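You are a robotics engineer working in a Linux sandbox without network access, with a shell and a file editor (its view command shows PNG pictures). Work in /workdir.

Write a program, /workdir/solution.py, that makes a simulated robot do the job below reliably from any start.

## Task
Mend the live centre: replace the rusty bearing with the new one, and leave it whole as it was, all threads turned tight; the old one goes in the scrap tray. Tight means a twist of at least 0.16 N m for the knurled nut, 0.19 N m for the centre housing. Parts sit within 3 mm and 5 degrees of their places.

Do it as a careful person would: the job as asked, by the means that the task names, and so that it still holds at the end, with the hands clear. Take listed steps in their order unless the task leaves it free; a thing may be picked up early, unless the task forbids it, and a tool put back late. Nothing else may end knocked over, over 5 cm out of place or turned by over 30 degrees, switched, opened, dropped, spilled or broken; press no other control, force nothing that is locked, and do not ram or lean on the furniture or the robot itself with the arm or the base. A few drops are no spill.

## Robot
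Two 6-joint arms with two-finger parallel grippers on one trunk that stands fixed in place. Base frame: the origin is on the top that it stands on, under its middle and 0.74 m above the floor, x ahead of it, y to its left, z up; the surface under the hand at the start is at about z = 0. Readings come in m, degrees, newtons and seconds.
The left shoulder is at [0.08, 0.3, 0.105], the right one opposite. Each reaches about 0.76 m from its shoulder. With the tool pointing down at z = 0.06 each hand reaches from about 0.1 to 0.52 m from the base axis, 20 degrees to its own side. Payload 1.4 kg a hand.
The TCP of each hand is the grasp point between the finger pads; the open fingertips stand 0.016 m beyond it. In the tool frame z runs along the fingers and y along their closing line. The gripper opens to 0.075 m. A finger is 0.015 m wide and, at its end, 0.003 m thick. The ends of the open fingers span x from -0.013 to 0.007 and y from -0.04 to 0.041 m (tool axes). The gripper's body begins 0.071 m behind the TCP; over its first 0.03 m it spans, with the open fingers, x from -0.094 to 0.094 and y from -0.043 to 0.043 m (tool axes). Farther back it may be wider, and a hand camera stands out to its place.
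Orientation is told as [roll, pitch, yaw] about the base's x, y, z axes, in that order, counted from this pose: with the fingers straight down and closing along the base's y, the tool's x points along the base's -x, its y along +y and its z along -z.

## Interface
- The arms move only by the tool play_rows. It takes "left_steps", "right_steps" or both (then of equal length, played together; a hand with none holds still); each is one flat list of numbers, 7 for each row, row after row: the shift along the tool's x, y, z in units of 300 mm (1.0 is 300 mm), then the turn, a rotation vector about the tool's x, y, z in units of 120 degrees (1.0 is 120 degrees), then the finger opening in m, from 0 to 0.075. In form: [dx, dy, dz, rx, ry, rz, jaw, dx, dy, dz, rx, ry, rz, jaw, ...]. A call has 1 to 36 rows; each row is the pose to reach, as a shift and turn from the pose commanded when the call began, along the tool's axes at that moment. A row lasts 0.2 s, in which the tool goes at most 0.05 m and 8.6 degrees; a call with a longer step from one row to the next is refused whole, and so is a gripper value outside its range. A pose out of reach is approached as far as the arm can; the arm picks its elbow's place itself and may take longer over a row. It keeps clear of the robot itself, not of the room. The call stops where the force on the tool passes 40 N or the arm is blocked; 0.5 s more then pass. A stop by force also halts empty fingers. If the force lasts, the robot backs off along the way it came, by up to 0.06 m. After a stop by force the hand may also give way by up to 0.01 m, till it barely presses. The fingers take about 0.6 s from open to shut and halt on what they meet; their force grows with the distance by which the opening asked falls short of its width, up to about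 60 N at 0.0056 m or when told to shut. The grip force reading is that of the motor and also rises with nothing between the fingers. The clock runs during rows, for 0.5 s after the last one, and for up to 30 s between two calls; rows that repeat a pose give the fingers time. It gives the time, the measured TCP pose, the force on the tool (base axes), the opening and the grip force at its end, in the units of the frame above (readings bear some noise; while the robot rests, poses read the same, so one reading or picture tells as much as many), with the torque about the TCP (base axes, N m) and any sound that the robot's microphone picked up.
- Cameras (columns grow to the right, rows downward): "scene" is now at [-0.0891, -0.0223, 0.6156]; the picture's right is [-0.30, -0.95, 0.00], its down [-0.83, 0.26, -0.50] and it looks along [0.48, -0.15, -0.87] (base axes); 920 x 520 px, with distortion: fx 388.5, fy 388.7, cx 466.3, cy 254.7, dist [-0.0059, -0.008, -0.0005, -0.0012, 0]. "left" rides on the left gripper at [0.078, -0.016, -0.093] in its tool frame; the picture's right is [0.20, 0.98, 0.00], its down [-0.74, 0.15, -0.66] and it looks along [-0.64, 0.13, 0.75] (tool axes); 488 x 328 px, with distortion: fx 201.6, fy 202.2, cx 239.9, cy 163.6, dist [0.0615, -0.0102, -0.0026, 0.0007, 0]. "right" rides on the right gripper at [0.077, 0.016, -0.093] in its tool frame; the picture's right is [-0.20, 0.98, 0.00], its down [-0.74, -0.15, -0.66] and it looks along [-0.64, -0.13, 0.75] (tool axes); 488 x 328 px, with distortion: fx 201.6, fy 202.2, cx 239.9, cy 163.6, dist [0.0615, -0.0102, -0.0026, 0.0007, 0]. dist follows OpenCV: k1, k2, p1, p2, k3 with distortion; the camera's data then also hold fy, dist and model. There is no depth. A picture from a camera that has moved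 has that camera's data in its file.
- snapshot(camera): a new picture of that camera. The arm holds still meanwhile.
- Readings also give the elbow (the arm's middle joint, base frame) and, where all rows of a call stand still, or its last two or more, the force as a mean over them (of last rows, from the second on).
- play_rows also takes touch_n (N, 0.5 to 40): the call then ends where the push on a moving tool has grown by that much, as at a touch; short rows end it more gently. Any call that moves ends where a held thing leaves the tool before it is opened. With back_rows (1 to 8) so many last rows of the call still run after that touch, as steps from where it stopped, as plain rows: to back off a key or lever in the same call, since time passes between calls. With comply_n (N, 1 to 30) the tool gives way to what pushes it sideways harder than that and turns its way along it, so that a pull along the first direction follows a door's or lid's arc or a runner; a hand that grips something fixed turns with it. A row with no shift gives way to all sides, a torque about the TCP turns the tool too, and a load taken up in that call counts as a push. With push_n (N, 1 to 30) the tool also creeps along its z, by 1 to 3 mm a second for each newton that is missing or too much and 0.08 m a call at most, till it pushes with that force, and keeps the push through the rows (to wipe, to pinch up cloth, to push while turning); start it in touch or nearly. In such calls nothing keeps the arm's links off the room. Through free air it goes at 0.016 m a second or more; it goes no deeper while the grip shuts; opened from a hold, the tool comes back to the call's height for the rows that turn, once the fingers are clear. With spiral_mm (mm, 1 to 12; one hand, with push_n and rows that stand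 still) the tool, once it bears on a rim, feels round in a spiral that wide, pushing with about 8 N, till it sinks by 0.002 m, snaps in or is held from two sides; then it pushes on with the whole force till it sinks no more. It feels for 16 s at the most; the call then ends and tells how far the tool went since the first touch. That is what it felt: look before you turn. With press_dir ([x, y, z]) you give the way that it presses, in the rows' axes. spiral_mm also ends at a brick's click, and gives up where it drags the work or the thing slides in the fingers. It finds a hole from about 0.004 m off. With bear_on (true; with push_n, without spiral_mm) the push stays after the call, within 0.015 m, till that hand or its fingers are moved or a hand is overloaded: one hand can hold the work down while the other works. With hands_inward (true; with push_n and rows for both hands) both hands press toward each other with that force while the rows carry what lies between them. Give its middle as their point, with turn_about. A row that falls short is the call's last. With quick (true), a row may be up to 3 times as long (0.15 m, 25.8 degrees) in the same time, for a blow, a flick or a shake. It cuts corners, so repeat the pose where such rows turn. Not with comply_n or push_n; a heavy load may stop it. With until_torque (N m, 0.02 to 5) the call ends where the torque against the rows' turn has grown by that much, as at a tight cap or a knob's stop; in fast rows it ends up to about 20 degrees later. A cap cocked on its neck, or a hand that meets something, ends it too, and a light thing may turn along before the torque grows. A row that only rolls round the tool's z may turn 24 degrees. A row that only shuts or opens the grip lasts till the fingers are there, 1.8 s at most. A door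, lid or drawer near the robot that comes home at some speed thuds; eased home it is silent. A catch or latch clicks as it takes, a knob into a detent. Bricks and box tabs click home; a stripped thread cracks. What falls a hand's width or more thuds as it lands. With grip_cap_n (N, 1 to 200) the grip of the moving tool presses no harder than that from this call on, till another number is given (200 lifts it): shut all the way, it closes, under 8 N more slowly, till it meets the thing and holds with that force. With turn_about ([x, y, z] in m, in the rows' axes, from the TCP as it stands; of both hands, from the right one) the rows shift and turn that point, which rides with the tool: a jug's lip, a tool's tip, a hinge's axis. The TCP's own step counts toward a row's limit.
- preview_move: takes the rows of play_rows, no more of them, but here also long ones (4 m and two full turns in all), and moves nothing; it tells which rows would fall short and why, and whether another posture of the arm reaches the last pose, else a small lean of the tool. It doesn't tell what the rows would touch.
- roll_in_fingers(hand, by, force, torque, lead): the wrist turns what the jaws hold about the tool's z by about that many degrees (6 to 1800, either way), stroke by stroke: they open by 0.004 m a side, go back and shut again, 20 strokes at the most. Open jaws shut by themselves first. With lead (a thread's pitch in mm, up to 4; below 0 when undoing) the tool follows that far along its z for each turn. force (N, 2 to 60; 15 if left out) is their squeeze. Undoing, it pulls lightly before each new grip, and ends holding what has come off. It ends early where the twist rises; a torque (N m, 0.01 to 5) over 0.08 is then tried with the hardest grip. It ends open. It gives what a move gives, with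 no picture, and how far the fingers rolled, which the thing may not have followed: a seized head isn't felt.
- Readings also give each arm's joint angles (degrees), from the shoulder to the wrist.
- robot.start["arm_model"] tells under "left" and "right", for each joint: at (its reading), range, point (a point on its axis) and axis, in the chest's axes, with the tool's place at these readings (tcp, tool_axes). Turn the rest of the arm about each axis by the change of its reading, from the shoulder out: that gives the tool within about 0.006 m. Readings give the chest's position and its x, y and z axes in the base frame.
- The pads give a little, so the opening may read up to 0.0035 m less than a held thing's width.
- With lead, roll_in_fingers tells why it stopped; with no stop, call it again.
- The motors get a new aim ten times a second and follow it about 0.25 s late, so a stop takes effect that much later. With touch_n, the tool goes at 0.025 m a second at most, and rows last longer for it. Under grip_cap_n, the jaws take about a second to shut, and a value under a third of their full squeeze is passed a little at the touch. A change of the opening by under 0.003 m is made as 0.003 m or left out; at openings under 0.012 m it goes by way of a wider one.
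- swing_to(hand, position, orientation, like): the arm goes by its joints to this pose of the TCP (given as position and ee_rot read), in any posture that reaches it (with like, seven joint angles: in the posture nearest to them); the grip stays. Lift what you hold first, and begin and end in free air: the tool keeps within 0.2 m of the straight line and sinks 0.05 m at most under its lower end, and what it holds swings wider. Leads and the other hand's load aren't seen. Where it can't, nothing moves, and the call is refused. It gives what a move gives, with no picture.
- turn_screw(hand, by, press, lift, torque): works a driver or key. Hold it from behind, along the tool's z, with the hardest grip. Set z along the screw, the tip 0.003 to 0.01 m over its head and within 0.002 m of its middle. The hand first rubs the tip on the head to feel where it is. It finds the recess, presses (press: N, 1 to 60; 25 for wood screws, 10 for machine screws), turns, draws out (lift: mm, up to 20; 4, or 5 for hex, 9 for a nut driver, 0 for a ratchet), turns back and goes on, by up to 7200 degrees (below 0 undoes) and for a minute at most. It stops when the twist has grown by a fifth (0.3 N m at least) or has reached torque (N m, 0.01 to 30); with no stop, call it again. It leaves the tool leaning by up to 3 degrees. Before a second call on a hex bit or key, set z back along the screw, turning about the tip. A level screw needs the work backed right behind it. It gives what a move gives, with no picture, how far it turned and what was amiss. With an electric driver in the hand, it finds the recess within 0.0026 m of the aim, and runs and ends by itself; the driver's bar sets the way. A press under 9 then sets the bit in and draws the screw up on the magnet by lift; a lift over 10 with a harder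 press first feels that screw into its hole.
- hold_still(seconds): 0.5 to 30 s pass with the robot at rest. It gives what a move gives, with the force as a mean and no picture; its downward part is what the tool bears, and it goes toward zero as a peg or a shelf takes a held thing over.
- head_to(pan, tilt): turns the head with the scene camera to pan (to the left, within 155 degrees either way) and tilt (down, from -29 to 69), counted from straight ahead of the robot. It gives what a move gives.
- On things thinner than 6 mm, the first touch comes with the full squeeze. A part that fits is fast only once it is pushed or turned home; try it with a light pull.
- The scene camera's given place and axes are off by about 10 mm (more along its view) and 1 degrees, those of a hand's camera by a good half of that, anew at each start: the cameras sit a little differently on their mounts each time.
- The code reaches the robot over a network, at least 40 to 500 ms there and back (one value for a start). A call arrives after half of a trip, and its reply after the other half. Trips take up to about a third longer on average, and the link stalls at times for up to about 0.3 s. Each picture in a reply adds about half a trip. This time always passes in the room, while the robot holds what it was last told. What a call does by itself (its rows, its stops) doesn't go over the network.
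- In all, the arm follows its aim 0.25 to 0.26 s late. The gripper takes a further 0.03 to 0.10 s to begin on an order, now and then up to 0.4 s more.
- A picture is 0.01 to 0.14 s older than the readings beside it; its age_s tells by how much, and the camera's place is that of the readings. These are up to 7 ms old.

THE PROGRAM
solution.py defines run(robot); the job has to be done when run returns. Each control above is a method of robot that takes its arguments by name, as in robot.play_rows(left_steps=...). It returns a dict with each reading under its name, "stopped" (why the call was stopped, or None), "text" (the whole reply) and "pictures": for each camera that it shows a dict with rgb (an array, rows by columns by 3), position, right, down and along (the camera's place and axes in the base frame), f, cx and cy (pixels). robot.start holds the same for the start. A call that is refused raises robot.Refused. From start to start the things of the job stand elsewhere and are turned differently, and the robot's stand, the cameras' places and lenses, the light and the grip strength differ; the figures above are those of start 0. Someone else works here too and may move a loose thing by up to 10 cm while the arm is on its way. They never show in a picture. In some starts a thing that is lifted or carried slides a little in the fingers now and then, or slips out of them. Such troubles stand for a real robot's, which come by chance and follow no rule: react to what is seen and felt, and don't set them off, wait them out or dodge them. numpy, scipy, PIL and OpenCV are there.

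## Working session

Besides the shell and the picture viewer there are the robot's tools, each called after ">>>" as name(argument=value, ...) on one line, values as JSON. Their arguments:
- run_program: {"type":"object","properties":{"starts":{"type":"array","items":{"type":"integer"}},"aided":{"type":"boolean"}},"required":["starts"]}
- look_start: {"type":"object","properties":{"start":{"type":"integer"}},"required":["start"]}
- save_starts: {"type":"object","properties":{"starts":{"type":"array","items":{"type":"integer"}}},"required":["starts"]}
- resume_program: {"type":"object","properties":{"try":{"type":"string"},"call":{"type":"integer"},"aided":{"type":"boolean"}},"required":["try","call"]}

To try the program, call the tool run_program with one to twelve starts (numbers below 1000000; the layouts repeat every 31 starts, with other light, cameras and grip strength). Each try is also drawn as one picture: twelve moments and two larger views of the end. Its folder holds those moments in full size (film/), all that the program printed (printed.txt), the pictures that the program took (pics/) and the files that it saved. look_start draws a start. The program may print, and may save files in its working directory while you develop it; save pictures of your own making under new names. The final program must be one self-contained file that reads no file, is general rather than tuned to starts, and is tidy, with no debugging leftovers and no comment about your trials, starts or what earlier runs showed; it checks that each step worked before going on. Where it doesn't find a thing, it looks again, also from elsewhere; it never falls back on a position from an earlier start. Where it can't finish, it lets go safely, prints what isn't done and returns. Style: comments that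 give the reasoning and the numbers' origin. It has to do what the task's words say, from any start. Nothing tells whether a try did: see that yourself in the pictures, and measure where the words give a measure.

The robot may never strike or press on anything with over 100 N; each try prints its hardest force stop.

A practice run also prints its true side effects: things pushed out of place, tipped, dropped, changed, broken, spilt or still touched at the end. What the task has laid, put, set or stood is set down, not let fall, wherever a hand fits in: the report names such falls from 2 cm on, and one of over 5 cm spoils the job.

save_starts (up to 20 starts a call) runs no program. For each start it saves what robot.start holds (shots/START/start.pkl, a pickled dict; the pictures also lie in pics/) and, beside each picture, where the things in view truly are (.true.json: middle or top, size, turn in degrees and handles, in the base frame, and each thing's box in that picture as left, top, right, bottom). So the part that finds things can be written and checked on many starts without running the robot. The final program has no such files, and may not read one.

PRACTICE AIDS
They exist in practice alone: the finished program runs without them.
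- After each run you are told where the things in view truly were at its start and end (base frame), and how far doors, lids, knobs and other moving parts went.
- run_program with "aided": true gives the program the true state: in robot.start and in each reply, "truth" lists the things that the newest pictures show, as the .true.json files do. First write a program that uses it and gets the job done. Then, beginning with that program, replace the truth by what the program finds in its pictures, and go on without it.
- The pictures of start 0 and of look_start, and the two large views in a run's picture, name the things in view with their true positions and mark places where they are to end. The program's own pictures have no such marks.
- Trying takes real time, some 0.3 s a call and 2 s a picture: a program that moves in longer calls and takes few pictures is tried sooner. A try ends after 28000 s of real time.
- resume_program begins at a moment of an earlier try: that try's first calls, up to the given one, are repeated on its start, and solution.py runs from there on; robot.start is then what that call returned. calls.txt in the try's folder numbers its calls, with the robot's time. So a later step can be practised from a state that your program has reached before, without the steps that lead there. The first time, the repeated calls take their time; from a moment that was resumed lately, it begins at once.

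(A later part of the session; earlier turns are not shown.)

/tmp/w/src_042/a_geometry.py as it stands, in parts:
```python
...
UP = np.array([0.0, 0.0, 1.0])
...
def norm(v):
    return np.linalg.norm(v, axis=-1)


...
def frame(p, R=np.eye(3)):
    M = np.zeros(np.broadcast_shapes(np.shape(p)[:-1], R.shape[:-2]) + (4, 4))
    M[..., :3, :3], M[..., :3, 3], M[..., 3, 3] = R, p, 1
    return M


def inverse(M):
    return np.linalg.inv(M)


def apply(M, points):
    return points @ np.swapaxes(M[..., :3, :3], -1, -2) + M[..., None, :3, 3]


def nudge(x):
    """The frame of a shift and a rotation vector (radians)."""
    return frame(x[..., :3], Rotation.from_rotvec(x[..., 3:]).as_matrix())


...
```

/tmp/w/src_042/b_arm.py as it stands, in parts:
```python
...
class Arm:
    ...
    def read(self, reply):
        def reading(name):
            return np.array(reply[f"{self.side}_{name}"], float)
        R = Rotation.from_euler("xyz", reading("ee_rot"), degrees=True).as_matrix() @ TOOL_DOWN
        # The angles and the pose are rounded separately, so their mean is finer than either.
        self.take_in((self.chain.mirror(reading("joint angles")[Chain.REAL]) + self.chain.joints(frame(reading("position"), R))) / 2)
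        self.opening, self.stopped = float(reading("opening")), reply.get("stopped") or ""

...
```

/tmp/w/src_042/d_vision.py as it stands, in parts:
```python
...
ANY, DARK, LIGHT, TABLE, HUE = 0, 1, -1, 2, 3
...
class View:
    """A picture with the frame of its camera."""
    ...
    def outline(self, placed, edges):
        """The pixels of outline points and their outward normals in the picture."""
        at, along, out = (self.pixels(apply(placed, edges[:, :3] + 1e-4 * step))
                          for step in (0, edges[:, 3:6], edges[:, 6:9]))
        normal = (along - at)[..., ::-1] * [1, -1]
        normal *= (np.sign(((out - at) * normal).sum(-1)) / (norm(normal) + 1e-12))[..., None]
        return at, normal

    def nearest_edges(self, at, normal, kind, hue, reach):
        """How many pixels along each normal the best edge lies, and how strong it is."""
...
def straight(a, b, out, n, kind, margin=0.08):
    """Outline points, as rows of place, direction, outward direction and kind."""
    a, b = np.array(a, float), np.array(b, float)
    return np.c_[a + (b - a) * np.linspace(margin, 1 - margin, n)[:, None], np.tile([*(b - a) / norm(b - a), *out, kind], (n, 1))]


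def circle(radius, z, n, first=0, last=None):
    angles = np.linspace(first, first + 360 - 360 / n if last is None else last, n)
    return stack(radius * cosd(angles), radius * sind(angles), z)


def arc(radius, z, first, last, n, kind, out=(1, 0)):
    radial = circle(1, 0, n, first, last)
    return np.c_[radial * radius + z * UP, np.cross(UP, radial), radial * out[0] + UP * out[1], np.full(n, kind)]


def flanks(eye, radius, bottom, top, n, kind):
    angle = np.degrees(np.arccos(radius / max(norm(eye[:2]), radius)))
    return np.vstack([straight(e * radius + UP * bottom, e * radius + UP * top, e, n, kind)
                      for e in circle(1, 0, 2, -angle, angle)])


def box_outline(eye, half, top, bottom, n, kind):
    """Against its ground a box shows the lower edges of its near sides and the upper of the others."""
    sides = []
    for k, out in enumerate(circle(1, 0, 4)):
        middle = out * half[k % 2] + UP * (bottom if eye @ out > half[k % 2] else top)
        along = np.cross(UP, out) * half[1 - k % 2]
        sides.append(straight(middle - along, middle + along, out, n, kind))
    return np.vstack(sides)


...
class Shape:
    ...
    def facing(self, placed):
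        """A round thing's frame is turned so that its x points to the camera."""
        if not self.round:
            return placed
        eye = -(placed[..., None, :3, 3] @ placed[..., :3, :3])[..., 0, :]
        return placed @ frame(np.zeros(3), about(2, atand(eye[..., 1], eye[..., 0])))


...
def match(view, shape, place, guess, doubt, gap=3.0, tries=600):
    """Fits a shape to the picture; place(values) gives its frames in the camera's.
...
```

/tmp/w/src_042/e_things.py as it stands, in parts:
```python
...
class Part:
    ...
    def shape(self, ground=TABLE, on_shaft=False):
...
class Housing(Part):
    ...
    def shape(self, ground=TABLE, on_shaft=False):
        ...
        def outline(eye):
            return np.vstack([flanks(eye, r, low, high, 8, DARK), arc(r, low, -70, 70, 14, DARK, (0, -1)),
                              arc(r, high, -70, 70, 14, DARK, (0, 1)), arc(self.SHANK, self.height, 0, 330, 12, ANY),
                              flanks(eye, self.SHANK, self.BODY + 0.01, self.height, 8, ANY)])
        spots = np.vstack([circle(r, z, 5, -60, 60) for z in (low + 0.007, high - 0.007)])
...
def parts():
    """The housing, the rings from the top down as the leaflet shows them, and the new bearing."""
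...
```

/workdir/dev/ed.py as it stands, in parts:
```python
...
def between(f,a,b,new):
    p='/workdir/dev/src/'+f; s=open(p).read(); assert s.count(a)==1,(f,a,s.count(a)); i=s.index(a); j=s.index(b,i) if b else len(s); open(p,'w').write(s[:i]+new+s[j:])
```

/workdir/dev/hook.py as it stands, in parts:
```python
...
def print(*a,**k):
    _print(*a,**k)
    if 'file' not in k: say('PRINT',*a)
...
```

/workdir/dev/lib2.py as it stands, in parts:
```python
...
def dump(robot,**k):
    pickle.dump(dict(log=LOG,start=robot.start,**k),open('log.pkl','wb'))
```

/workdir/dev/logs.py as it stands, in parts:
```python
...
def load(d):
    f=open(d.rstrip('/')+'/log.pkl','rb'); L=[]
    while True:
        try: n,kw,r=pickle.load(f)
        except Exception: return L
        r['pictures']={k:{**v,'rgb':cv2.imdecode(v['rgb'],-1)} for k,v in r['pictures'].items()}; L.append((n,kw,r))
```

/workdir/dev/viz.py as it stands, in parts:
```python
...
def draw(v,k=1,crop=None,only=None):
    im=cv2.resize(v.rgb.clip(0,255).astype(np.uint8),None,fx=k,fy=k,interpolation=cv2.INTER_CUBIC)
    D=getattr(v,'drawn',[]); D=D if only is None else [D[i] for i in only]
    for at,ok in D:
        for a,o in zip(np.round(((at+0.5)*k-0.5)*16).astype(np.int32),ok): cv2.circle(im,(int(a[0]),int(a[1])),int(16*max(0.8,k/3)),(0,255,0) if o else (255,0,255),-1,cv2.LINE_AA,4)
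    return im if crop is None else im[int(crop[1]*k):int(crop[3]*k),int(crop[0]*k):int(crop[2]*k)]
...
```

```bash
cd /workdir; grep -h "loose centre" runs/03[0-7]*/out.txt runs/041*/out.txt | awk '{print substr($4,2,4)}' | sort -n | uniq -c | tr '\n' ';'; echo; grep -vE "^    #" runs/042_start9/out.txt | sed -n '/UPSET brass/,/RESULT brass/p' | cut -c1-200 | head -70;  grep -vE "^    #" runs/042_start3/out.txt | sed -n '/UPSET red/,/RESULT red/p;/UPSET dist/,/RESULT dist/p' | cut -c1-200 | head -90
```

```text
      1 0.11;      2 0.15;      1 0.17;      1 0.18;      1 0.22;      1 0.23;      2 0.24;      2 0.25;      1 0.26;      1 0.28;      1 0.39;      1 0.49;      2 0.50;      1 0.51;      2 0.53;      3 0.54;      3 0.56;      2 0.57;      2 0.58;      4 0.60;      4 0.61;      2 0.62;      5 0.64;      5 0.65;      3 0.67;      6 0.68;      3 0.69;      3 0.71;      3 0.72;      3 0.74;      5 0.75;      7 0.76;      5 0.78;      5 0.79;      4 0.81;      6 0.82;      5 0.83;      3 0.85;      1 0.86;
UPSET brass spacer edge {'name': 'brass sleeve', 'centre': [0.377, -0.477, 0.013], 'size': [0.026, 0.026, 0.014], 'yaw': 43.0, 'tilt': 90, 'foot_top_z': [-0.004, 0.03]}
PRINT Brass spacer: injected; trying again.
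=== brass spacer: park
  feet [1.00: o1.00 c0.97 t1.00] [0.0048, 0.0003, 0.0127, 0.0013, 0.0035, -0.0227]
PRINT Looking for the brass spacer.
  spy brass spacer [0.12: o0.12 c0.25 t0.56] [0.3758, -0.4722, -0.0001, -0.0] tint [-0.46  0.76  0.22]
  rummage brass spacer [0.71: o0.71 c0.91 t0.75] [0.3826, -0.483, 0.0017, 1.0031, 0.9604] lean 80
=== brass spacer: park
  lay flat yaw_rel -15 tilt 20 room 32
  loose brass spacer [0.76: o0.76 c0.87 t0.85] [0.3844, -0.4851, 0.0038, 0.0] off [ 1.8  -2.07  2.1 ] tint [-0.42  0.74  0.2 ]
  rummage brass spacer [0.71: o0.71 c0.91 t0.82] [0.383, -0.4838, 0.0044, -0.0155, 0.1268] lean 7
        T brass sleeve [0.376, -0.476, 0.048] tilt 89 z [0.031, 0.066]
  stance yaw_rel 45 tilt 25 room 30
        T brass sleeve [0.244, -0.246, 0.066] tilt 93 z [0.048, 0.084]
  held brass spacer [0.29: o0.29 c0.94 t0.41] [0.0002, 0.0, -0.0031, 0.0005, 0.0048, -0.0] tint [-0.37  0.62  0.15]
  grasp [ 1.98  0.   17.78] level at 24.9
  held est-true mm [4.89 3.18 0.77] tilt est 0.9 true 94
  bare 208 [0, 0, 0, 0, 0, 0]
        T brass sleeve [0.249, -0.245, 0.018] tilt 94 z [0.001, 0.036]
        T brass sleeve [0.249, -0.244, 0.013] tilt 90 z [-0.004, 0.03]
  touch: over 4.9 depth 5 side [-2.64 -0.35]
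=== brass spacer: park
  stance yaw_rel 70 tilt 0 room 30
  loose brass spacer [0.42: o0.42 c0.94 t0.71] [0.2502, -0.2389, -0.0014, 0.0] off [-1.9   1.39 -6.27] tint [-0.56  0.86  0.24]
  spy brass spacer [0.45: o0.45 c0.90 t0.69] [0.2502, -0.2392, -0.0006, -0.0] tint [-0.56  0.83  0.23]
  rummage brass spacer [0.86: o0.86 c0.97 t0.73] [0.2495, -0.2418, -0.0022, -1.2697, 0.7663] lean 85
=== brass spacer: park
  lay flat yaw_rel 45 tilt 20 room 33
  loose brass spacer [0.61: o0.61 c0.79 t0.72] [0.2526, -0.2389, 0.0036, 0.0] off [3.12 2.9  3.55] tint [-0.28  0.68  0.2 ]
  rummage brass spacer [0.62: o0.62 c0.93 t0.78] [0.2569, -0.233, -0.0017, -0.0607, -0.0746] lean 6
=== brass spacer: park
  stance yaw_rel -105 tilt 0 room 30
  loose brass spacer [0.52: o0.52 c0.88 t0.69] [0.2482, -0.2499, 0.0, 0.0] off [ -8.71 -16.87   0.05] tint [-0.64  0.82  0.23]
  spy brass spacer [0.48: o0.48 c0.82 t0.69] [0.2482, -0.25, -0.0002, -0.0] tint [-0.64  0.83  0.23]
  rummage brass spacer [0.62: o0.62 c0.90 t0.69] [0.2493, -0.2453, -0.001, -0.8696, 0.3109] lean 53
=== brass spacer: park
PRINT Looking for the brass spacer.
  spy brass spacer [0.55: o0.55 c0.84 t0.67] [0.2483, -0.25, 0.0, 0.0] tint [-0.64  0.81  0.22]
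  rummage brass spacer [0.62: o0.62 c0.92 t0.69] [0.2497, -0.2451, -0.0022, -1.0378, 0.4043] lean 64
=== brass spacer: park
  stance yaw_rel 65 tilt 0 room 32
  loose brass spacer [0.55: o0.55 c0.88 t0.73] [0.2515, -0.2384, -0.0007, -0.0] off [ 3.2  11.57 -0.75] tint [-0.52  0.81  0.23]
  spy brass spacer [0.58: o0.58 c0.85 t0.73] [0.2515, -0.2386, -0.0005, 0.0] tint [-0.52  0.81  0.23]
  rummage brass spacer [0.79: o0.79 c0.94 t0.77] [0.2501, -0.2428, -0.002, 1.0151, 0.7642] lean 73
=== brass spacer: park
  lay flat yaw_rel 105 tilt 0 room 31
  loose brass spacer [0.48: o0.48 c0.87 t0.71] [0.2476, -0.2411, 0.0001, 0.0] off [-2.49  1.77  0.08] tint [-0.36  0.69  0.18]
  rummage brass spacer [0.93: o0.93 c0.97 t0.90] [0.2479, -0.2419, -0.0031, -1.399, 0.7558] lean 89
=== brass spacer: park
  lay flat yaw_rel 50 tilt 10 room 31
  loose brass spacer [0.73: o0.73 c0.85 t0.82] [0.2528, -0.2375, -0.0001, 0.0] off [ 4.83  4.36 -0.05] tint [-0.39  0.77  0.21]
  rummage brass spacer [0.83: o0.83 c0.93 t0.74] [0.2506, -0.2421, -0.0005, -1.3803, 0.7472] lean 90
        T brass sleeve [0.249, -0.244, 0.053] tilt 90 z [0.037, 0.069]
  stance yaw_rel 75 tilt 0 room 30
        T brass sleeve [0.254, -0.247, 0.062] tilt 80 z [0.045, 0.079]
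  held brass spacer [0.86: o0.86 c0.96 t0.68] [-0.0002, -0.0001, -0.0004, 0.0001, 0.0021, -0.0] tint [-0.54  0.98  0.25]
  grasp [-8.47 -0.14 13.08] level at -79.7
  held est-true mm [ 1.62  0.47 -0.98] tilt est 79.8 true 80
  bare 161 [0, 0, 0, 0, 0, 0]
        T brass sleeve [0.254, -0.248, 0.028] tilt 80 z [0.011, 0.045]
        T brass sleeve [0.253, -0.248, 0.013] tilt 80 z [-0.004, 0.03]
  touch: over -1.4 depth 5 side [-1.71 -0.31]
        T brass sleeve [0.253, -0.251, 0.013] tilt 90 z [-0.003, 0.029]
=== brass spacer: park
  stance yaw_rel 80 tilt 0 room 30
  loose brass spacer [0.55: o0.55 c0.94 t0.70] [0.2538, -0.2484, 0.0012, 0.0] off [ 0.69 -8.06  2.67] tint [-0.8   0.87  0.24]
  spy brass spacer [0.52: o0.52 c0.86 t0.71] [0.2539, -0.2478, 0.0004, 0.0] tint [-0.8   0.88  0.24]
  rummage brass spacer [0.67: o0.67 c0.88 t0.65] [0.2538, -0.2478, -0.0033, 0.44, 0.0954] lean 26
=== brass spacer: park
  lay flat yaw_rel 85 tilt -10 room 31
UPSET red bearing plate {'name': 'red bearing', 'centre': [0.242, 0.065, 0.011], 'size': [0.032, 0.032, 0.009], 'yaw': -76.0, 'tilt': 30, 'foot_top_z': [-0.002, 0.025]}
PRINT Red bearing: injected; trying again.
=== red bearing: park
PRINT Looking for the red bearing.
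  spy red bearing [0.28: o0.28 c0.25 t0.27] [0.5135, 0.1023, -0.0009, 0.0] tint [-0.33 -0.08 -0.1 ]
  rummage red bearing [0.43: o0.43 c0.35 t0.26] [0.2421, 0.0649, -0.001, -0.1215, 0.669] lean 39
  feet [1.00: o1.00 c0.98 t1.00] [-0.0034, -0.0039, 0.0065, 0.0112, -0.0058, -0.0013]
  spy red bearing [0.24: o0.35 c0.16 t0.15] [0.1602, -0.1891, -0.0002, 0.0] tint [-0.44  0.73 -0.11]
  rummage red bearing [0.37: o0.39 c0.46 t0.18] [0.239, -0.1899, 0.0002, -0.0998, -0.0169] lean 6
  spy red bearing [0.27: o0.30 c0.18 t0.14] [0.2376, -0.3257, 0.0005, -0.0] tint [-0.47  0.78 -0.13]
  rummage red bearing [0.44: o0.44 c0.56 t0.61] [0.2492, 0.064, -0.0004, -0.4308, -0.5859] lean 42
  spy red bearing [0.29: o0.38 c0.21 t0.14] [0.2464, -0.3302, -0.0002, -0.0] tint [-0.37  0.6  -0.11]
  rummage red bearing [0.23: o0.48 c0.51 t0.11] [0.2351, -0.2941, 0.0176, 0.2341, 0.0155] lean 13
  spy red bearing [0.30: o0.30 c0.23 t0.15] [0.1653, -0.3339, -0.0001, 0.0] tint [-0.35  0.66 -0.12]
  rummage red bearing [0.33: o0.41 c0.52 t0.17] [0.2371, 0.0698, -0.0015, -0.1783, 0.714] lean 42
  spy red bearing [0.26: o0.27 c0.17 t0.21] [0.575, -0.2207, -0.0005, 0.0] tint [-0.2  -0.14 -0.06]
  rummage red bearing [0.27: o0.44 c0.49 t0.13] [0.2433, -0.302, -0.0043, -0.2227, 1.3467] lean 78
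  spy red bearing [0.30: o0.30 c0.44 t0.31] [0.2439, 0.063, -0.0004, 0.0] tint [ 0.16 -0.03 -0.16]
  rummage red bearing [0.83: o0.83 c0.70 t0.68] [0.2421, 0.0651, -0.0024, -0.008, 0.529] lean 30
=== red bearing: park
  lay flat yaw_rel 50 tilt -20 room 21
  loose red bearing [0.49: o0.49 c0.48 t0.53] [0.2454, 0.0685, 0.0002, 0.0] off [3.25 3.34 0.24] tint [-0.41  0.27 -0.28]
  rummage red bearing [0.85: o0.85 c0.74 t0.84] [0.2407, 0.0683, -0.0036, 0.0025, 0.4803] lean 28
        T red bearing [0.242, 0.063, 0.011] tilt 29 z [-0.002, 0.025]
        T red bearing [0.239, 0.063, 0.048] tilt 30 z [0.034, 0.062]
  stance yaw_rel -20 tilt 7 room 33
        T red bearing [0.302, 0.045, 0.061] tilt 2 z [0.056, 0.066]
  held red bearing [0.92: o1.00 c0.61 t0.51] [0.0, 0.0003, -0.0018, -0.002, 0.0088, 0.0] tint [-0.56  0.2  -0.29]
  grasp [-1.35  0.3  19.35] level at 7.7
  held est-true mm [ 1.1  -1.75 -0.76] tilt est 1.1 true 2
  bare 195 [0, 0, 0, 0, 0, 0]
        T red bearing [0.3, 0.044, 0.018] tilt 2 z [0.013, 0.023]
        T red bearing [0.299, 0.045, 0.005] tilt 2 z [0.0, 0.01]
  touch: over -1.3 depth 5 side [-1.34 -1.17]
        T red bearing [0.299, 0.045, 0.005] tilt 0 z [0.0, 0.009]
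=== red bearing: park
  stance yaw_rel -20 tilt 0 room 32
  loose red bearing [1.00: o1.00 c0.93 t0.82] [0.2987, 0.0452, 0.0004, -0.0] off [0.14 1.29 1.67] tint [-0.43  0.49 -0.39]
  touch: over 0.4 depth 5 side [-0.38  2.02]
  held red bearing [1.00: o1.00 c0.90 t0.58] [0.0006, 0.0001, 0.0004, 0.0005, -0.0024, -0.0] tint [-0.96  0.55 -0.41]
  taken [-2.91  0.06 18.15]
        T red bearing [0.298, 0.044, 0.032] tilt 0 z [0.028, 0.037]
=== red bearing: park
  stance yaw_rel -20 tilt -0 room 33
        T red bearing [0.299, 0.045, 0.063] tilt 0 z [0.058, 0.067]
  held red bearing [1.00: o1.00 c0.85 t0.59] [-0.0001, -0.0, 0.0003, 0.0001, -0.0052, 0.0] tint [-0.88  0.48 -0.4 ]
  grasp [-2.76  0.03 17.89] level at -0.4
  held est-true mm [ 0.45  0.36 -0.27] tilt est 0.1 true 0
  bare 168 [0, 0, 0, 0, 0, 0]
        T red bearing [0.302, 0.044, 0.018] tilt 1 z [0.013, 0.022]
        T red bearing [0.301, 0.046, 0.005] tilt 0 z [0.0, 0.009]
  touch: over -1.1 depth 5 side [-0.12  0.78]
RESULT red bearing plate ok 78 {'name': 'red bearing', 'centre': [0.301, 0.046, 0.005], 'size': [0.032, 0.032, 0.009], 'yaw': -140.0, 'tilt': 0, 'foot_top_z': [0.0, 0.009]}
UPSET distance ring ring {'name': 'black distance ring', 'centre': [0.189, 0.213, 0.011], 'size': [0.024, 0.024, 0.008], 'yaw': -64.0, 'tilt': 43, 'foot_top_z': [-0.003, 0.024]}
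PRINT Distance ring: injected; trying again.
=== distance ring: park
PRINT Looking for the distance ring.
  spy distance ring [0.85: o0.85 c0.71 t0.91] [0.1929, 0.2148, 0.0014, 0.0] tint [-1.11 -0.27 -0.07]
=== distance ring: park
  stance yaw_rel -20 tilt -10 room 2
  hook yaw_rel 95 tilt 22 room -1
PRINT Distance ring: the hand has no room to get at it; trying again.
=== distance ring: park
PRINT Looking for the distance ring.
  spy distance ring [0.76: o0.76 c0.71 t0.90] [0.193, 0.2147, 0.0009, -0.0] tint [-1.14 -0.27 -0.06]
  rummage distance ring [0.95: o0.95 c0.90 t0.94] [0.1912, 0.2148, -0.0018, -0.4575, -0.5084] lean 39
=== distance ring: park
  lay flat yaw_rel -15 tilt -10 room 3
  loose distance ring [0.73: o0.73 c0.71 t0.94] [0.1902, 0.2139, 0.0016, -0.0] off [-1.07 -0.89  1.55] tint [-1.12 -0.28 -0.07]
  rummage distance ring [0.88: o0.88 c0.93 t0.94] [0.188, 0.2155, 0.0045, -0.1575, -0.2349] lean 16
        T new bearing [0.206, 0.196, 0.006] tilt 0 z [0.0, 0.011]
        T black distance ring [0.19, 0.213, 0.01] tilt 39 z [-0.002, 0.022]
        T black distance ring [0.189, 0.213, 0.051] tilt 39 z [0.038, 0.063]
  stance yaw_rel -20 tilt -10 room 34
        T black distance ring [0.282, 0.196, 0.062] tilt 39 z [0.05, 0.074]
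  held distance ring [0.85: o0.85 c1.00 t0.94] [-0.0006, 0.0001, -0.0025, 0.0003, -0.0023, 0.0] tint [-1.17 -0.27 -0.07]
  grasp [-3.77  0.12 16.82] level at -26.2
  held est-true mm [ 0.84  1.92 -2.19] tilt est 16.0 true 39
  bare 146 [0, 0, 0, 0, 0, 0]
        T black distance ring [0.285, 0.193, 0.021] tilt 39 z [0.009, 0.034]
        T black distance ring [0.284, 0.193, 0.01] tilt 39 z [-0.002, 0.022]
  touch: over 0.5 depth 5 side [-1.05 -1.31]
        T black distance ring [0.282, 0.194, 0.004] tilt 0 z [0.0, 0.008]
=== distance ring: park
  stance yaw_rel -20 tilt 0 room 34
  loose distance ring [1.00: o1.00 c0.98 t0.99] [0.2831, 0.1953, -0.0004, 0.0] off [-0.9   1.63 -0.84] tint [-0.91 -0.31 -0.08]
  touch: over 0.4 depth 5 side [-0.23  1.45]
  held distance ring [0.90: o0.90 c0.92 t0.78] [0.0001, 0.0002, -0.0, -0.0004, 0.0012, 0.0] tint [-1.45 -0.28 -0.07]
  taken [-1.85  0.22 18.22]
        T black distance ring [0.283, 0.195, 0.035] tilt 0 z [0.031, 0.04]
```

```bash
cd /workdir; grep -B1 "loose centre" runs/03[0-7]*/out.txt runs/041*/out.txt | grep -A1 -B1 -E "loose centre housing \[0\.[0-5]" | grep -v "^--" | cut -c1-210 | head -70
```

```text
runs/030_start64/out.txt-    #365 snapshot right
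runs/030_start64/out.txt:  loose centre housing [0.53: o0.53 c0.78 t0.86] [0.1371, -0.5854, 0.0018, -0.0] off [ 0.6  -1.15  1.26] tint [-1.17 -0.06 -0.03]
runs/030_start68/out.txt-    #45 snapshot right
runs/030_start68/out.txt:  loose centre housing [0.18: o0.18 c0.20 t0.32] [0.1921, -0.0034, -0.0007, 0.0] off [-6.01 -1.15 -0.71] tint [-0.29 -0.03 -0.01]
runs/030_start68/out.txt-    #68 snapshot right
runs/030_start68/out.txt:  loose centre housing [0.17: o0.17 c0.16 t0.26] [0.1914, -0.0043, -0.0008, 0.0] off [-6.79 -2.11 -0.76] tint [-0.2  -0.04 -0.01]
runs/030_start68/out.txt-    #91 snapshot right
runs/030_start68/out.txt:  loose centre housing [0.26: o0.37 c0.17 t0.16] [0.1861, -0.0035, -0.0003, 0.0] off [-12.03  -1.33  -0.33] tint [ 0.18 -0.17 -0.05]
runs/030_start68/out.txt-    #119 snapshot right
runs/030_start68/out.txt:  loose centre housing [0.22: o0.22 c0.21 t0.19] [0.2015, -0.0084, 0.001, 0.0] off [ 3.33 -6.23  1.03] tint [-0.02 -0.16 -0.04]
runs/030_start68/out.txt-    #152 snapshot right
runs/030_start68/out.txt:  loose centre housing [0.24: o0.24 c0.28 t0.28] [0.371, -0.3703, 0.0008, 0.0] off [27.35  1.19  0.84] tint [-0.47  0.09 -0.03]
runs/030_start68/out.txt-    #181 snapshot right
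runs/030_start68/out.txt:  loose centre housing [0.24: o0.24 c0.22 t0.19] [0.3634, -0.3728, -0.0001, 0.0] off [19.82 -1.23 -0.14] tint [-0.15  0.03 -0.01]
runs/030_start68/out.txt-    #210 snapshot right
runs/030_start68/out.txt:  loose centre housing [0.25: o0.25 c0.23 t0.16] [0.3658, -0.3739, -0.0003, -0.0] off [22.22 -2.33 -0.26] tint [-0.16  0.03 -0.01]
runs/030_start68/out.txt-    #239 snapshot right
runs/030_start68/out.txt:  loose centre housing [0.11: o0.11 c0.14 t0.18] [0.3495, -0.3635, -0.0001, 0.0] off [ 5.86  8.06 -0.07] tint [-0.03  0.01 -0.  ]
runs/030_start68/out.txt-    #268 snapshot right
runs/030_start68/out.txt:  loose centre housing [0.28: o0.28 c0.28 t0.26] [0.372, -0.3674, 0.0005, 0.0] off [28.43  4.1   0.54] tint [-0.47  0.12 -0.03]
runs/030_start68/out.txt-    #297 snapshot right
runs/030_start68/out.txt:  loose centre housing [0.15: o0.15 c0.15 t0.18] [0.347, -0.3694, 0.0001, 0.0] off [3.36 2.18 0.07] tint [-0.04  0.01 -0.  ]
runs/030_start68/out.txt-    #326 snapshot right
runs/030_start68/out.txt:  loose centre housing [0.15: o0.15 c0.18 t0.23] [0.3597, -0.3736, 0.0003, -0.0] off [16.08 -2.12  0.34] tint [-0.11  0.03 -0.01]
runs/030_start70/out.txt-    #380 snapshot left
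runs/030_start70/out.txt:  loose centre housing [0.58: o0.58 c0.60 t0.76] [0.2398, 0.4195, -0.0015, 0.0] off [ 1.37  0.26 -3.36] tint [-0.73  0.01  0.  ]
runs/030_start75/out.txt-    #420 snapshot right
runs/030_start75/out.txt:  loose centre housing [0.54: o0.54 c0.76 t0.87] [0.3965, -0.5161, 0.0017, 0.0] off [-0.15 -0.45  0.75] tint [-1.22 -0.08 -0.03]
runs/030_start77/out.txt-    #444 snapshot right
runs/030_start77/out.txt:  loose centre housing [0.25: o0.50 c0.43 t0.12] [0.3243, -0.5326, 0.0004, -0.0] off [-20.47  16.81   0.36] tint [-0.54 -0.   -0.01]
runs/030_start77/out.txt-    #452 snapshot right
runs/030_start77/out.txt:  loose centre housing [0.57: o0.57 c0.63 t0.77] [0.3245, -0.5319, 0.0003, 0.0] off [-0.64  1.18 -0.39] tint [-0.71 -0.02 -0.01]
runs/031_start50/out.txt-    #816 snapshot right
runs/031_start50/out.txt:  loose centre housing [0.56: o0.56 c0.56 t0.81] [0.3229, -0.5726, 0.001, -0.0] off [-5.09 -2.72 -3.32] tint [-0.77 -0.04 -0.02]
runs/031_start50/out.txt-    #818 snapshot right
runs/031_start50/out.txt:  loose centre housing [0.50: o0.50 c0.74 t0.84] [0.3245, -0.5737, 0.0011, -0.0] off [ 1.56 -1.06  0.1 ] tint [-1.23 -0.17 -0.05]
runs/031_start50/out.txt-    #826 snapshot right
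runs/031_start50/out.txt:  loose centre housing [0.56: o0.56 c0.57 t0.80] [0.3227, -0.5725, 0.0009, -0.0] off [-7.63 -0.6   0.86] tint [-0.75 -0.04 -0.02]
runs/031_start50/out.txt-    #830 snapshot right
runs/031_start50/out.txt:  loose centre housing [0.49: o0.49 c0.78 t0.82] [0.3218, -0.5722, 0.0037, -0.0] off [-0.85  0.24  2.8 ] tint [-1.23 -0.17 -0.05]
runs/031_start50/out.txt-    #838 snapshot right
runs/031_start50/out.txt:  loose centre housing [0.54: o0.54 c0.57 t0.79] [0.321, -0.5737, 0.0008, -0.0] off [-9.41 -1.78  0.85] tint [-0.78 -0.04 -0.01]
runs/031_start50/out.txt-    #841 snapshot right
runs/031_start50/out.txt:  loose centre housing [0.50: o0.50 c0.74 t0.83] [0.324, -0.5747, 0.0014, -0.0] off [ 2.96 -1.    0.54] tint [-1.25 -0.16 -0.05]
runs/031_start50/out.txt-    #849 snapshot right
runs/031_start50/out.txt:  loose centre housing [0.54: o0.54 c0.56 t0.79] [0.3223, -0.5727, 0.0012, -0.0] off [-8.42 -0.3   1.18] tint [-0.77 -0.03 -0.01]
runs/031_start50/out.txt-    #852 snapshot right
runs/031_start50/out.txt:  loose centre housing [0.51: o0.51 c0.74 t0.84] [0.3235, -0.5743, 0.0014, -0.0] off [ 1.15 -1.57  0.23] tint [-1.22 -0.17 -0.05]
runs/031_start55/out.txt-    #415 snapshot right
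runs/031_start55/out.txt:  loose centre housing [0.57: o0.57 c0.79 t0.89] [0.1608, -0.6129, 0.0016, -0.0] off [-1.27 -0.43  1.32] tint [-1.17 -0.08 -0.03]
runs/032_start101/out.txt-    #536 snapshot left
runs/032_start101/out.txt:  loose centre housing [0.58: o0.58 c0.75 t0.82] [0.2395, 0.4205, 0.0012, 0.0] off [-0.1  -0.81  0.75] tint [-1.21 -0.06 -0.02]
runs/032_start102/out.txt-    #411 snapshot right
runs/032_start102/out.txt:  loose centre housing [0.53: o0.53 c0.55 t0.67] [0.1612, -0.5371, 0.0002, -0.0] off [-1.65  2.21 -2.78] tint [-0.63  0.01 -0.03]
runs/037_start55/out.txt-    #395 snapshot right
runs/037_start55/out.txt:  loose centre housing [0.56: o0.56 c0.80 t0.86] [0.1466, -0.5968, 0.0012, -0.0] off [-1.02 -1.31  0.58] tint [-1.18 -0.07 -0.03]
runs/041_start61/out.txt-    #378 snapshot right
runs/041_start61/out.txt:  loose centre housing [0.23: o0.83 c0.59 t0.11] [-0.0848, -0.1393, 0.0006, -0.0] off [-1.65 -2.33 -3.06] tint [-0.09  0.26  0.06]
runs/041_start61/out.txt-    #407 snapshot right
runs/041_start61/out.txt:  loose centre housing [0.39: o0.88 c0.63 t0.20] [-0.0846, -0.1377, 0.0005, -0.0] off [-2.12  1.    0.23] tint [-0.21  0.2   0.05]
```

```bash
cd /workdir; ls runs/032_start102/views | grep -E "v41[0-9]"; ls runs/037_start55/views | grep -E "v39[0-9]"; ls runs/031_start50/views | grep -E "v8(26|30)"; python3 - <<'E'
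import cv2,numpy as np
fs=['runs/032_start102/views/v411_right.jpg','runs/037_start55/views/v395_right.jpg','runs/031_start50/views/v826_right.jpg','runs/031_start50/views/v830_right.jpg']
im=[cv2.imread(f) for f in fs]; print([i.shape for i in im])
cv2.imwrite('/tmp/w/m.png',np.vstack([np.hstack(im[:2]),np.hstack(im[2:])]))
E
```

```text
v411_right.jpg
v415_right.jpg
v391_head.jpg
v393_right.jpg
v395_right.jpg
v826_right.jpg
v830_right.jpg
[(656, 976, 3), (656, 976, 3), (656, 976, 3), (656, 976, 3)]
```

View /tmp/w/m.png

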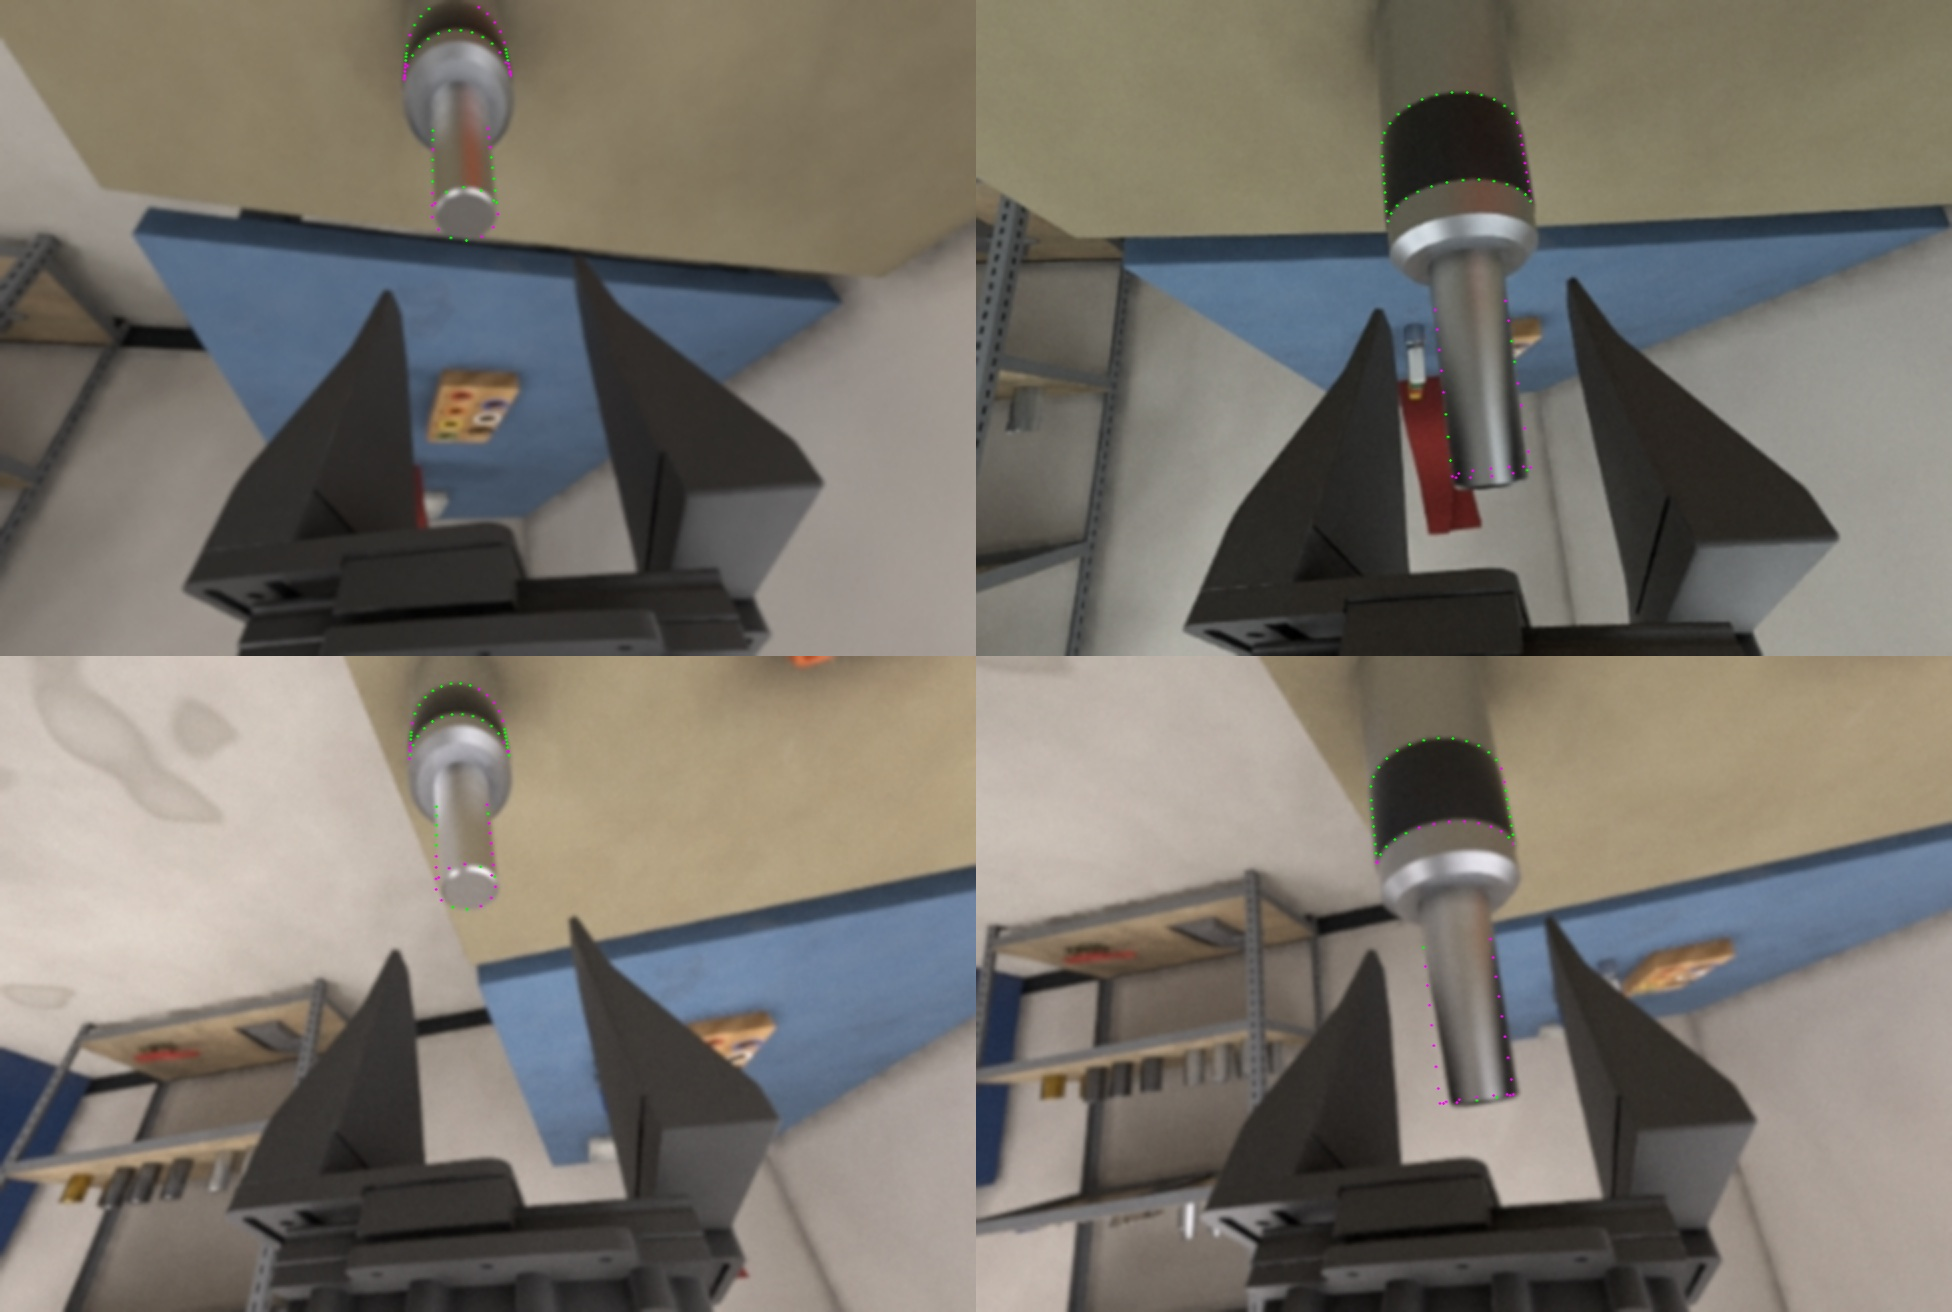

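```bash
cd /workdir; cat dev/logs.py; cat /tmp/w/g1.py; cat /tmp/w/grab.py; grep -h "held centre" runs/03[1-7]*/out.txt runs/041*/out.txt | awk '{print substr($5,2,4)}' | sort -n | uniq -c | tr '\n' ';'; echo; grep -h "mounted centre" runs/03[1-7]*/out.txt runs/041*/out.txt | awk '{print substr($4,2,4)}' | sort -n | uniq -c | tr '\n' ';'
```

```text
import pickle,cv2,glob
def load(d):
    f=open(d.rstrip('/')+'/log.pkl','rb'); L=[]
    while True:
        try: n,kw,r=pickle.load(f)
        except Exception: return L
        r['pictures']={k:{**v,'rgb':cv2.imdecode(v['rgb'],-1)} for k,v in r['pictures'].items()}; L.append((n,kw,r))
import sys,pickle,builtins,time; sys.path[:0]=['/workdir/dev','/workdir/dev/src']
builtins.say=print; builtins.tint_of=lambda *a:''
from g_job import *; import viz
np.set_printoptions(precision=3,suppress=True,linewidth=200)
def state(run,n):
    x=pickle.load(open(f'/tmp/w/grab_{run}.pkl','rb'))[n]
    class R: start=pickle.load(open('/workdir/shots/4/start.pkl','rb'))
    J=Job(R); J.__dict__.update(x['job'])
    for p,d in zip(J.parts,x['parts']): p.__dict__.update(d)
    v=View.__new__(View); v.__dict__.update(x['view']); return J,v
if __name__=='__main__':
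    J,v=state('041_start81',295); p=J.parts[5]; print(p.spot,p.axis); spot=p.spot
    for _ in range(3): print(J.spy_tumbled(p,v,spot + lattice(*[np.linspace(-0.015, 0.015, 11)] * 2, [-spot[2]]), SURE),p.spot,p.axis)
    print(J.spy(p,v))
    J,v=state('041_start61',378); print(v.table); t=time.time()
    spots=J.free[J.in_sight(v,J.free,[block(a.base, FOOT, 0, 0.14) for a in J.arms])]; print(time.time()-t,len(J.free),len(spots), v.shows(v.project(spots)).sum())
    v.learn_table(spots[norm(spots - v.frame[:3, 3]).argsort()], np.zeros(3)); print(v.table)
"""grab.py run_dir n1 n2 ... : pickles the views (and job state) of these snapshots"""
import sys,pickle,copy; sys.path.insert(0,'/workdir/dev'); from replay import *
d=sys.argv[1]; want=set(map(int,sys.argv[2:])); out={}
def patch(ns):
    for name in ('look','head_look'):
        def wrap(f):
            def g(self,*a,**k):
                v=f(self,*a,**k); n=ns['_LAST']['n']
                if n in want:
                    out[n]=dict(view={k:copy.deepcopy(x) for k,x in v.__dict__.items() if k!='drawn'},job={k:getattr(self,k) for k in('fixture','tray','leaflet','free','wall')},parts=[dict(p.__dict__) for p in self.parts],truth=ns['_LAST']['truth'])
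                    if len(out)==len(want): raise Done()
                return v
            return g
        setattr(ns['Bench'],name,wrap(getattr(ns['Bench'],name)))
replay(d,patch); pickle.dump(out,open('/tmp/w/grab_'+d.rstrip('/').split('/')[-1]+'.pkl','wb')); print(list(out))
      1 0.71;      2 0.72;      1 0.73;      1 0.74;      2 0.76;      2 0.78;      6 0.80;      3 0.82;      9 0.84;      4 0.86;      1 0.87;     18 0.88;     21 0.90;      1 0.91;     19 0.92;     15 0.94;     14 0.96;
      1 0.15;      1 0.16;      1 0.18;      1 0.19;      1 0.58;      1 0.62;      2 0.69;      1 0.71;      3 0.76;      4 0.78;      8 0.79;      4 0.81;      6 0.82;      2 0.83;      5 0.85;      2 0.86;      4 0.88;
```

```bash
cd /workdir; cat > /tmp/w/tap.py <<'E'
import sys,re,glob,pickle,builtins; sys.path[:0]=['/workdir/dev','/workdir/dev/src']
builtins.say=print
from g_job import *; from logs import load
np.set_printoptions(precision=2,suppress=True,linewidth=200)
D=[]
for d in sorted(glob.glob('runs/032*')+glob.glob('runs/037*')+glob.glob('runs/041*')+['runs/031_start50']):
    t=open(d+'/out.txt').read(); m=re.findall(r'#(\d+) snapshot (\w+)\n(?:        T .*\n)*  loose centre housing \[(\S+):.*?\] \[(\S+), (\S+), (\S+),',t)
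    if not m: continue
    L=[l for l in load(d) if 'refused' not in l[2]]
    for n,cam,mer,x,y,z in m[:3]:
        if float(mer)<0.45: continue
        D.append((d,int(n),float(mer),np.array([x,y,z],float),L[int(n)][2]['pictures'][cam]))
pickle.dump(D,open('/tmp/w/tap.pkl','wb')); print(len(D))
E
python3 /tmp/w/tap.py; cat > /tmp/w/tap2.py <<'E'
import sys,re,glob,pickle,builtins; sys.path[:0]=['/workdir/dev','/workdir/dev/src']
builtins.say=print
from g_job import *
np.set_printoptions(precision=2,suppress=True,linewidth=200)
D=pickle.load(open('/tmp/w/tap.pkl','rb')); H=parts()[0]; res=[]
for d,n,mer,at,pic in D:
    v=View(pic); v.table=np.median(v.tints,(0,1)); v.layers[...,:3]=v.tints-v.table
    place=lambda x: inverse(v.frame)@frame(at+0.1*UP)@nudge(x@np.eye(5,6))@frame(-0.1*UP)
    m=match(v,H.shape(),place,np.zeros(5),[0.012,0.012,0.012,0.06,0.06],tries=5000)
    if m.outline<0.6: continue
    P=H.shape().facing(place(m.values)); eye=inverse(P)[:3,3]; row=[]
    for z in np.arange(0.100,0.156,0.006):
        e=flanks(eye,0.011,z-0.002,z+0.002,3,ANY); a,nrm=v.outline(P,e); s,st=v.nearest_edges(a,nrm,e[:,9],H.shape().hue,4)
        dist=norm(apply(P,e[:,:3])); row.append(11+(s*dist/v.focal[0]*1000).mean() if (st>6).all() else np.nan)
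    e=arc(0.010,0.156,150,210,5,ANY,(0,1)); a,nrm=v.outline(P,e); s,st=v.nearest_edges(a,nrm,e[:,9],H.shape().hue,4)
    res.append(row); print(d[5:],n,mer,round(m.outline,2),round(eye[2],3),np.array(row),np.degrees(m.values[3:]))
print(np.nanmedian(res,0))
E
python3 /tmp/w/tap2.py | tail -30
```

```text
46
032_start104 413 0.72 0.72 0.268 [11.89 11.89 11.39 10.56 10.48   nan   nan   nan   nan  9.46] [0.78 2.25]
032_start104 416 0.78 0.76 0.154 [  nan   nan 11.29 11.07 10.81 10.67 10.5  10.24 10.16  9.75] [0.45 0.64]
032_start50 389 0.67 0.68 0.272 [11.66   nan   nan   nan   nan   nan   nan   nan   nan   nan] [0.33 0.11]
032_start50 391 0.68 0.76 0.156 [  nan   nan 11.23 10.94 10.78 10.47 10.25 10.11  9.89  9.64] [-1.1  -1.11]
032_start55 431 0.68 0.76 0.258 [11.84   nan   nan   nan 11.2  11.17 10.81 10.7  10.43 10.28] [-2.74 -2.01]
032_start61 419 0.85 0.83 0.259 [11.28 11.37 11.74   nan   nan   nan 10.78 10.61 11.71 10.03] [-2.08 -2.71]
032_start61 426 0.76 0.82 0.151 [11.59   nan 11.29 11.07 11.15 10.92 10.49 10.34 10.39 10.68] [-0.68 -3.2 ]
032_start68 418 0.74 0.76 0.269 [11.25 10.87 10.53   nan   nan   nan   nan   nan   nan  9.84] [-0.27 -1.87]
032_start68 420 0.79 0.79 0.157 [  nan   nan 11.23 11.05 10.84 10.62 10.48 10.25 10.08  9.87] [-1.09 -2.82]
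032_start68 423 0.82 0.86 0.16 [  nan   nan 11.26 11.1  10.88 10.81 10.48 10.25 10.19  9.92] [-0.86 -2.32]
032_start69 463 0.68 0.71 0.267 [11.71   nan   nan 11.53   nan   nan   nan   nan   nan   nan] [-2.81 -3.1 ]
032_start69 467 0.64 0.74 0.155 [  nan   nan 11.31 11.1  10.84 10.56 10.32 10.2   9.93  9.71] [-3.26 -4.22]
032_start75 454 0.68 0.71 0.274 [11.94 11.74 11.61 11.15 11.15 11.18 11.   10.88 10.62  9.22] [-5.38 -4.71]
037_start55 393 0.76 0.72 0.26 [11.27   nan   nan   nan 11.24 11.06 10.93 10.85 10.54 10.2 ] [-2.72 -2.03]
037_start69 436 0.64 0.68 0.267 [11.76   nan   nan 11.81   nan   nan   nan   nan   nan   nan] [-2.64 -2.65]
037_start86 397 0.65 0.71 0.264 [11.36   nan   nan   nan 11.07 10.95 10.67 10.46 10.6    nan] [-3.25 -1.65]
037_start86 400 0.62 0.74 0.151 [  nan   nan 11.31   nan 10.85 11.09 10.93 10.51  9.91  9.55] [-5.22 -2.27]
037_start90 425 0.83 0.79 0.265 [11.64 11.5  11.25 11.35 11.1  10.85 10.77 10.6  10.52  9.69] [-2.41  3.41]
037_start90 429 0.76 0.75 0.151 [11.87   nan 11.53 11.37 11.09 10.88 10.87 10.46 11.03 10.67] [-2.43  3.91]
037_start92 398 0.82 0.85 0.16 [  nan 11.66 11.45 11.26 10.93 10.96 10.7    nan   nan   nan] [ 0.23 -3.41]
041_start35 396 0.65 0.69 0.267 [11.87   nan   nan   nan   nan   nan   nan   nan   nan  9.55] [-1.33  3.16]
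041_start35 398 0.79 0.78 0.16 [  nan 11.55   nan 10.91 10.86 10.76 10.5  10.22 10.14  9.94] [-2.44  2.19]
041_start35 400 0.81 0.76 0.158 [  nan 11.58 11.03 11.08 10.88 10.69 10.45 10.27 10.09  9.92] [-2.26  1.94]
041_start61 434 0.86 0.83 0.26 [  nan   nan 11.59   nan   nan   nan 10.71 10.58 10.6  10.21] [-1.65 -2.95]
041_start66 420 0.69 0.74 0.261 [11.8    nan   nan   nan   nan   nan   nan   nan 11.06   nan] [-0.86  3.77]
041_start66 422 0.75 0.68 0.151 [  nan   nan 11.68 11.51 11.33 11.12 10.88 10.75 10.54 10.37] [-0.5   3.41]
041_start69 401 0.68 0.68 0.269 [11.71   nan   nan 11.66   nan   nan   nan   nan 11.94   nan] [-2.64 -2.68]
041_start69 404 0.69 0.62 0.152 [  nan   nan   nan   nan 11.35 11.07 10.87 10.73 10.51 10.27] [-1.82 -2.96]
041_start77 377 0.68 0.64 0.253 [11.82 11.52 11.33   nan 11.26 10.97 10.9  10.69 10.63  9.02] [ 0.09 -0.68]
[11.71 11.55 11.31 11.26 10.98 10.91 10.7  10.49 10.51  9.87]
```

```bash
cd /workdir; python3 - <<'E'
import sys; sys.path.insert(0,'/workdir/dev'); from ed import *
between('d_vision.py','def flanks(','def box_outline','''def flanks(eye, radius, bottom, top, n, kind, taper=0.0):
    angle = np.degrees(np.arccos(radius / max(norm(eye[:2]), radius)))
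    return np.vstack([straight(e * radius + UP * bottom, e * (radius - taper) + UP * top, e, n, kind)
                      for e in circle(1, 0, 2, -angle, angle)])


''')
sub('e_things.py','''arc(r, high, -70, 70, 14, DARK, (0, 1)), arc(self.SHANK, self.height, 0, 330, 12, ANY),
                              flanks(eye, self.SHANK, self.BODY + 0.01, self.height, 8, ANY)])''','''arc(r, high, -70, 70, 14, DARK, (0, 1)), arc(0.0096, self.height, 100, 260, 8, ANY, (0.7, 0.7)),
                              flanks(eye, 0.0116, self.BODY + 0.01, self.height, 8, ANY, 0.0017)])''')
E
cat > /tmp/w/tap3.py <<'E'
import sys,re,glob,pickle,builtins; sys.path[:0]=['/workdir/dev','/workdir/dev/src']
builtins.say=print
from g_job import *; import viz
np.set_printoptions(precision=2,suppress=True,linewidth=200)
D=pickle.load(open('/tmp/w/tap.pkl','rb')); H=parts()[0]; res=[]; ims=[]
for d,n,mer,at,pic in D:
    v=View(pic); v.table=np.median(v.tints,(0,1)); v.layers[...,:3]=v.tints-v.table
    place=lambda x: inverse(v.frame)@frame(at+0.1*UP)@nudge(x@np.eye(5,6))@frame(-0.1*UP)
    m=match(v,H.shape(),place,np.zeros(5),[0.012,0.012,0.012,0.06,0.06],tries=5000)
    res.append((mer,m.outline,m.contrast)); ims.append(viz.draw(v,2)[:560,250:750])
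res=np.array(res); print(np.sort(res[:,0])); print(np.sort(res[:,1])); print(np.sort(res[:,2]))
o=res[:,1].argsort()[[0,1,2,3,6,10,20,30]]; cv2.imwrite('/tmp/w/m.png',np.vstack([np.hstack([ims[i] for i in o[:4]]),np.hstack([ims[i] for i in o[4:]])])[...,::-1])
E
python3 /tmp/w/tap3.py
```

```text
[0.5  0.53 0.56 0.56 0.56 0.58 0.6  0.6  0.61 0.61 0.62 0.64 0.64 0.65 0.65 0.65 0.67 0.68 0.68 0.68 0.68 0.68 0.68 0.69 0.69 0.71 0.72 0.74 0.74 0.75 0.76 0.76 0.76 0.76 0.76 0.78 0.78 0.79 0.79
 0.79 0.81 0.82 0.82 0.83 0.85 0.86]
[0.44 0.46 0.46 0.46 0.49 0.5  0.57 0.59 0.66 0.68 0.72 0.75 0.76 0.78 0.78 0.78 0.78 0.81 0.81 0.82 0.82 0.82 0.84 0.85 0.85 0.87 0.87 0.88 0.88 0.9  0.9  0.91 0.91 0.91 0.91 0.91 0.93 0.93 0.93
 0.94 0.94 0.96 0.96 0.96 0.96 0.99]
[0.52 0.54 0.56 0.56 0.56 0.56 0.56 0.57 0.57 0.57 0.57 0.57 0.59 0.63 0.63 0.63 0.64 0.65 0.66 0.69 0.7  0.7  0.74 0.75 0.75 0.76 0.79 0.82 0.82 0.82 0.84 0.84 0.84 0.84 0.85 0.85 0.86 0.86 0.86
 0.87 0.87 0.87 0.87 0.87 0.88 0.88]
```

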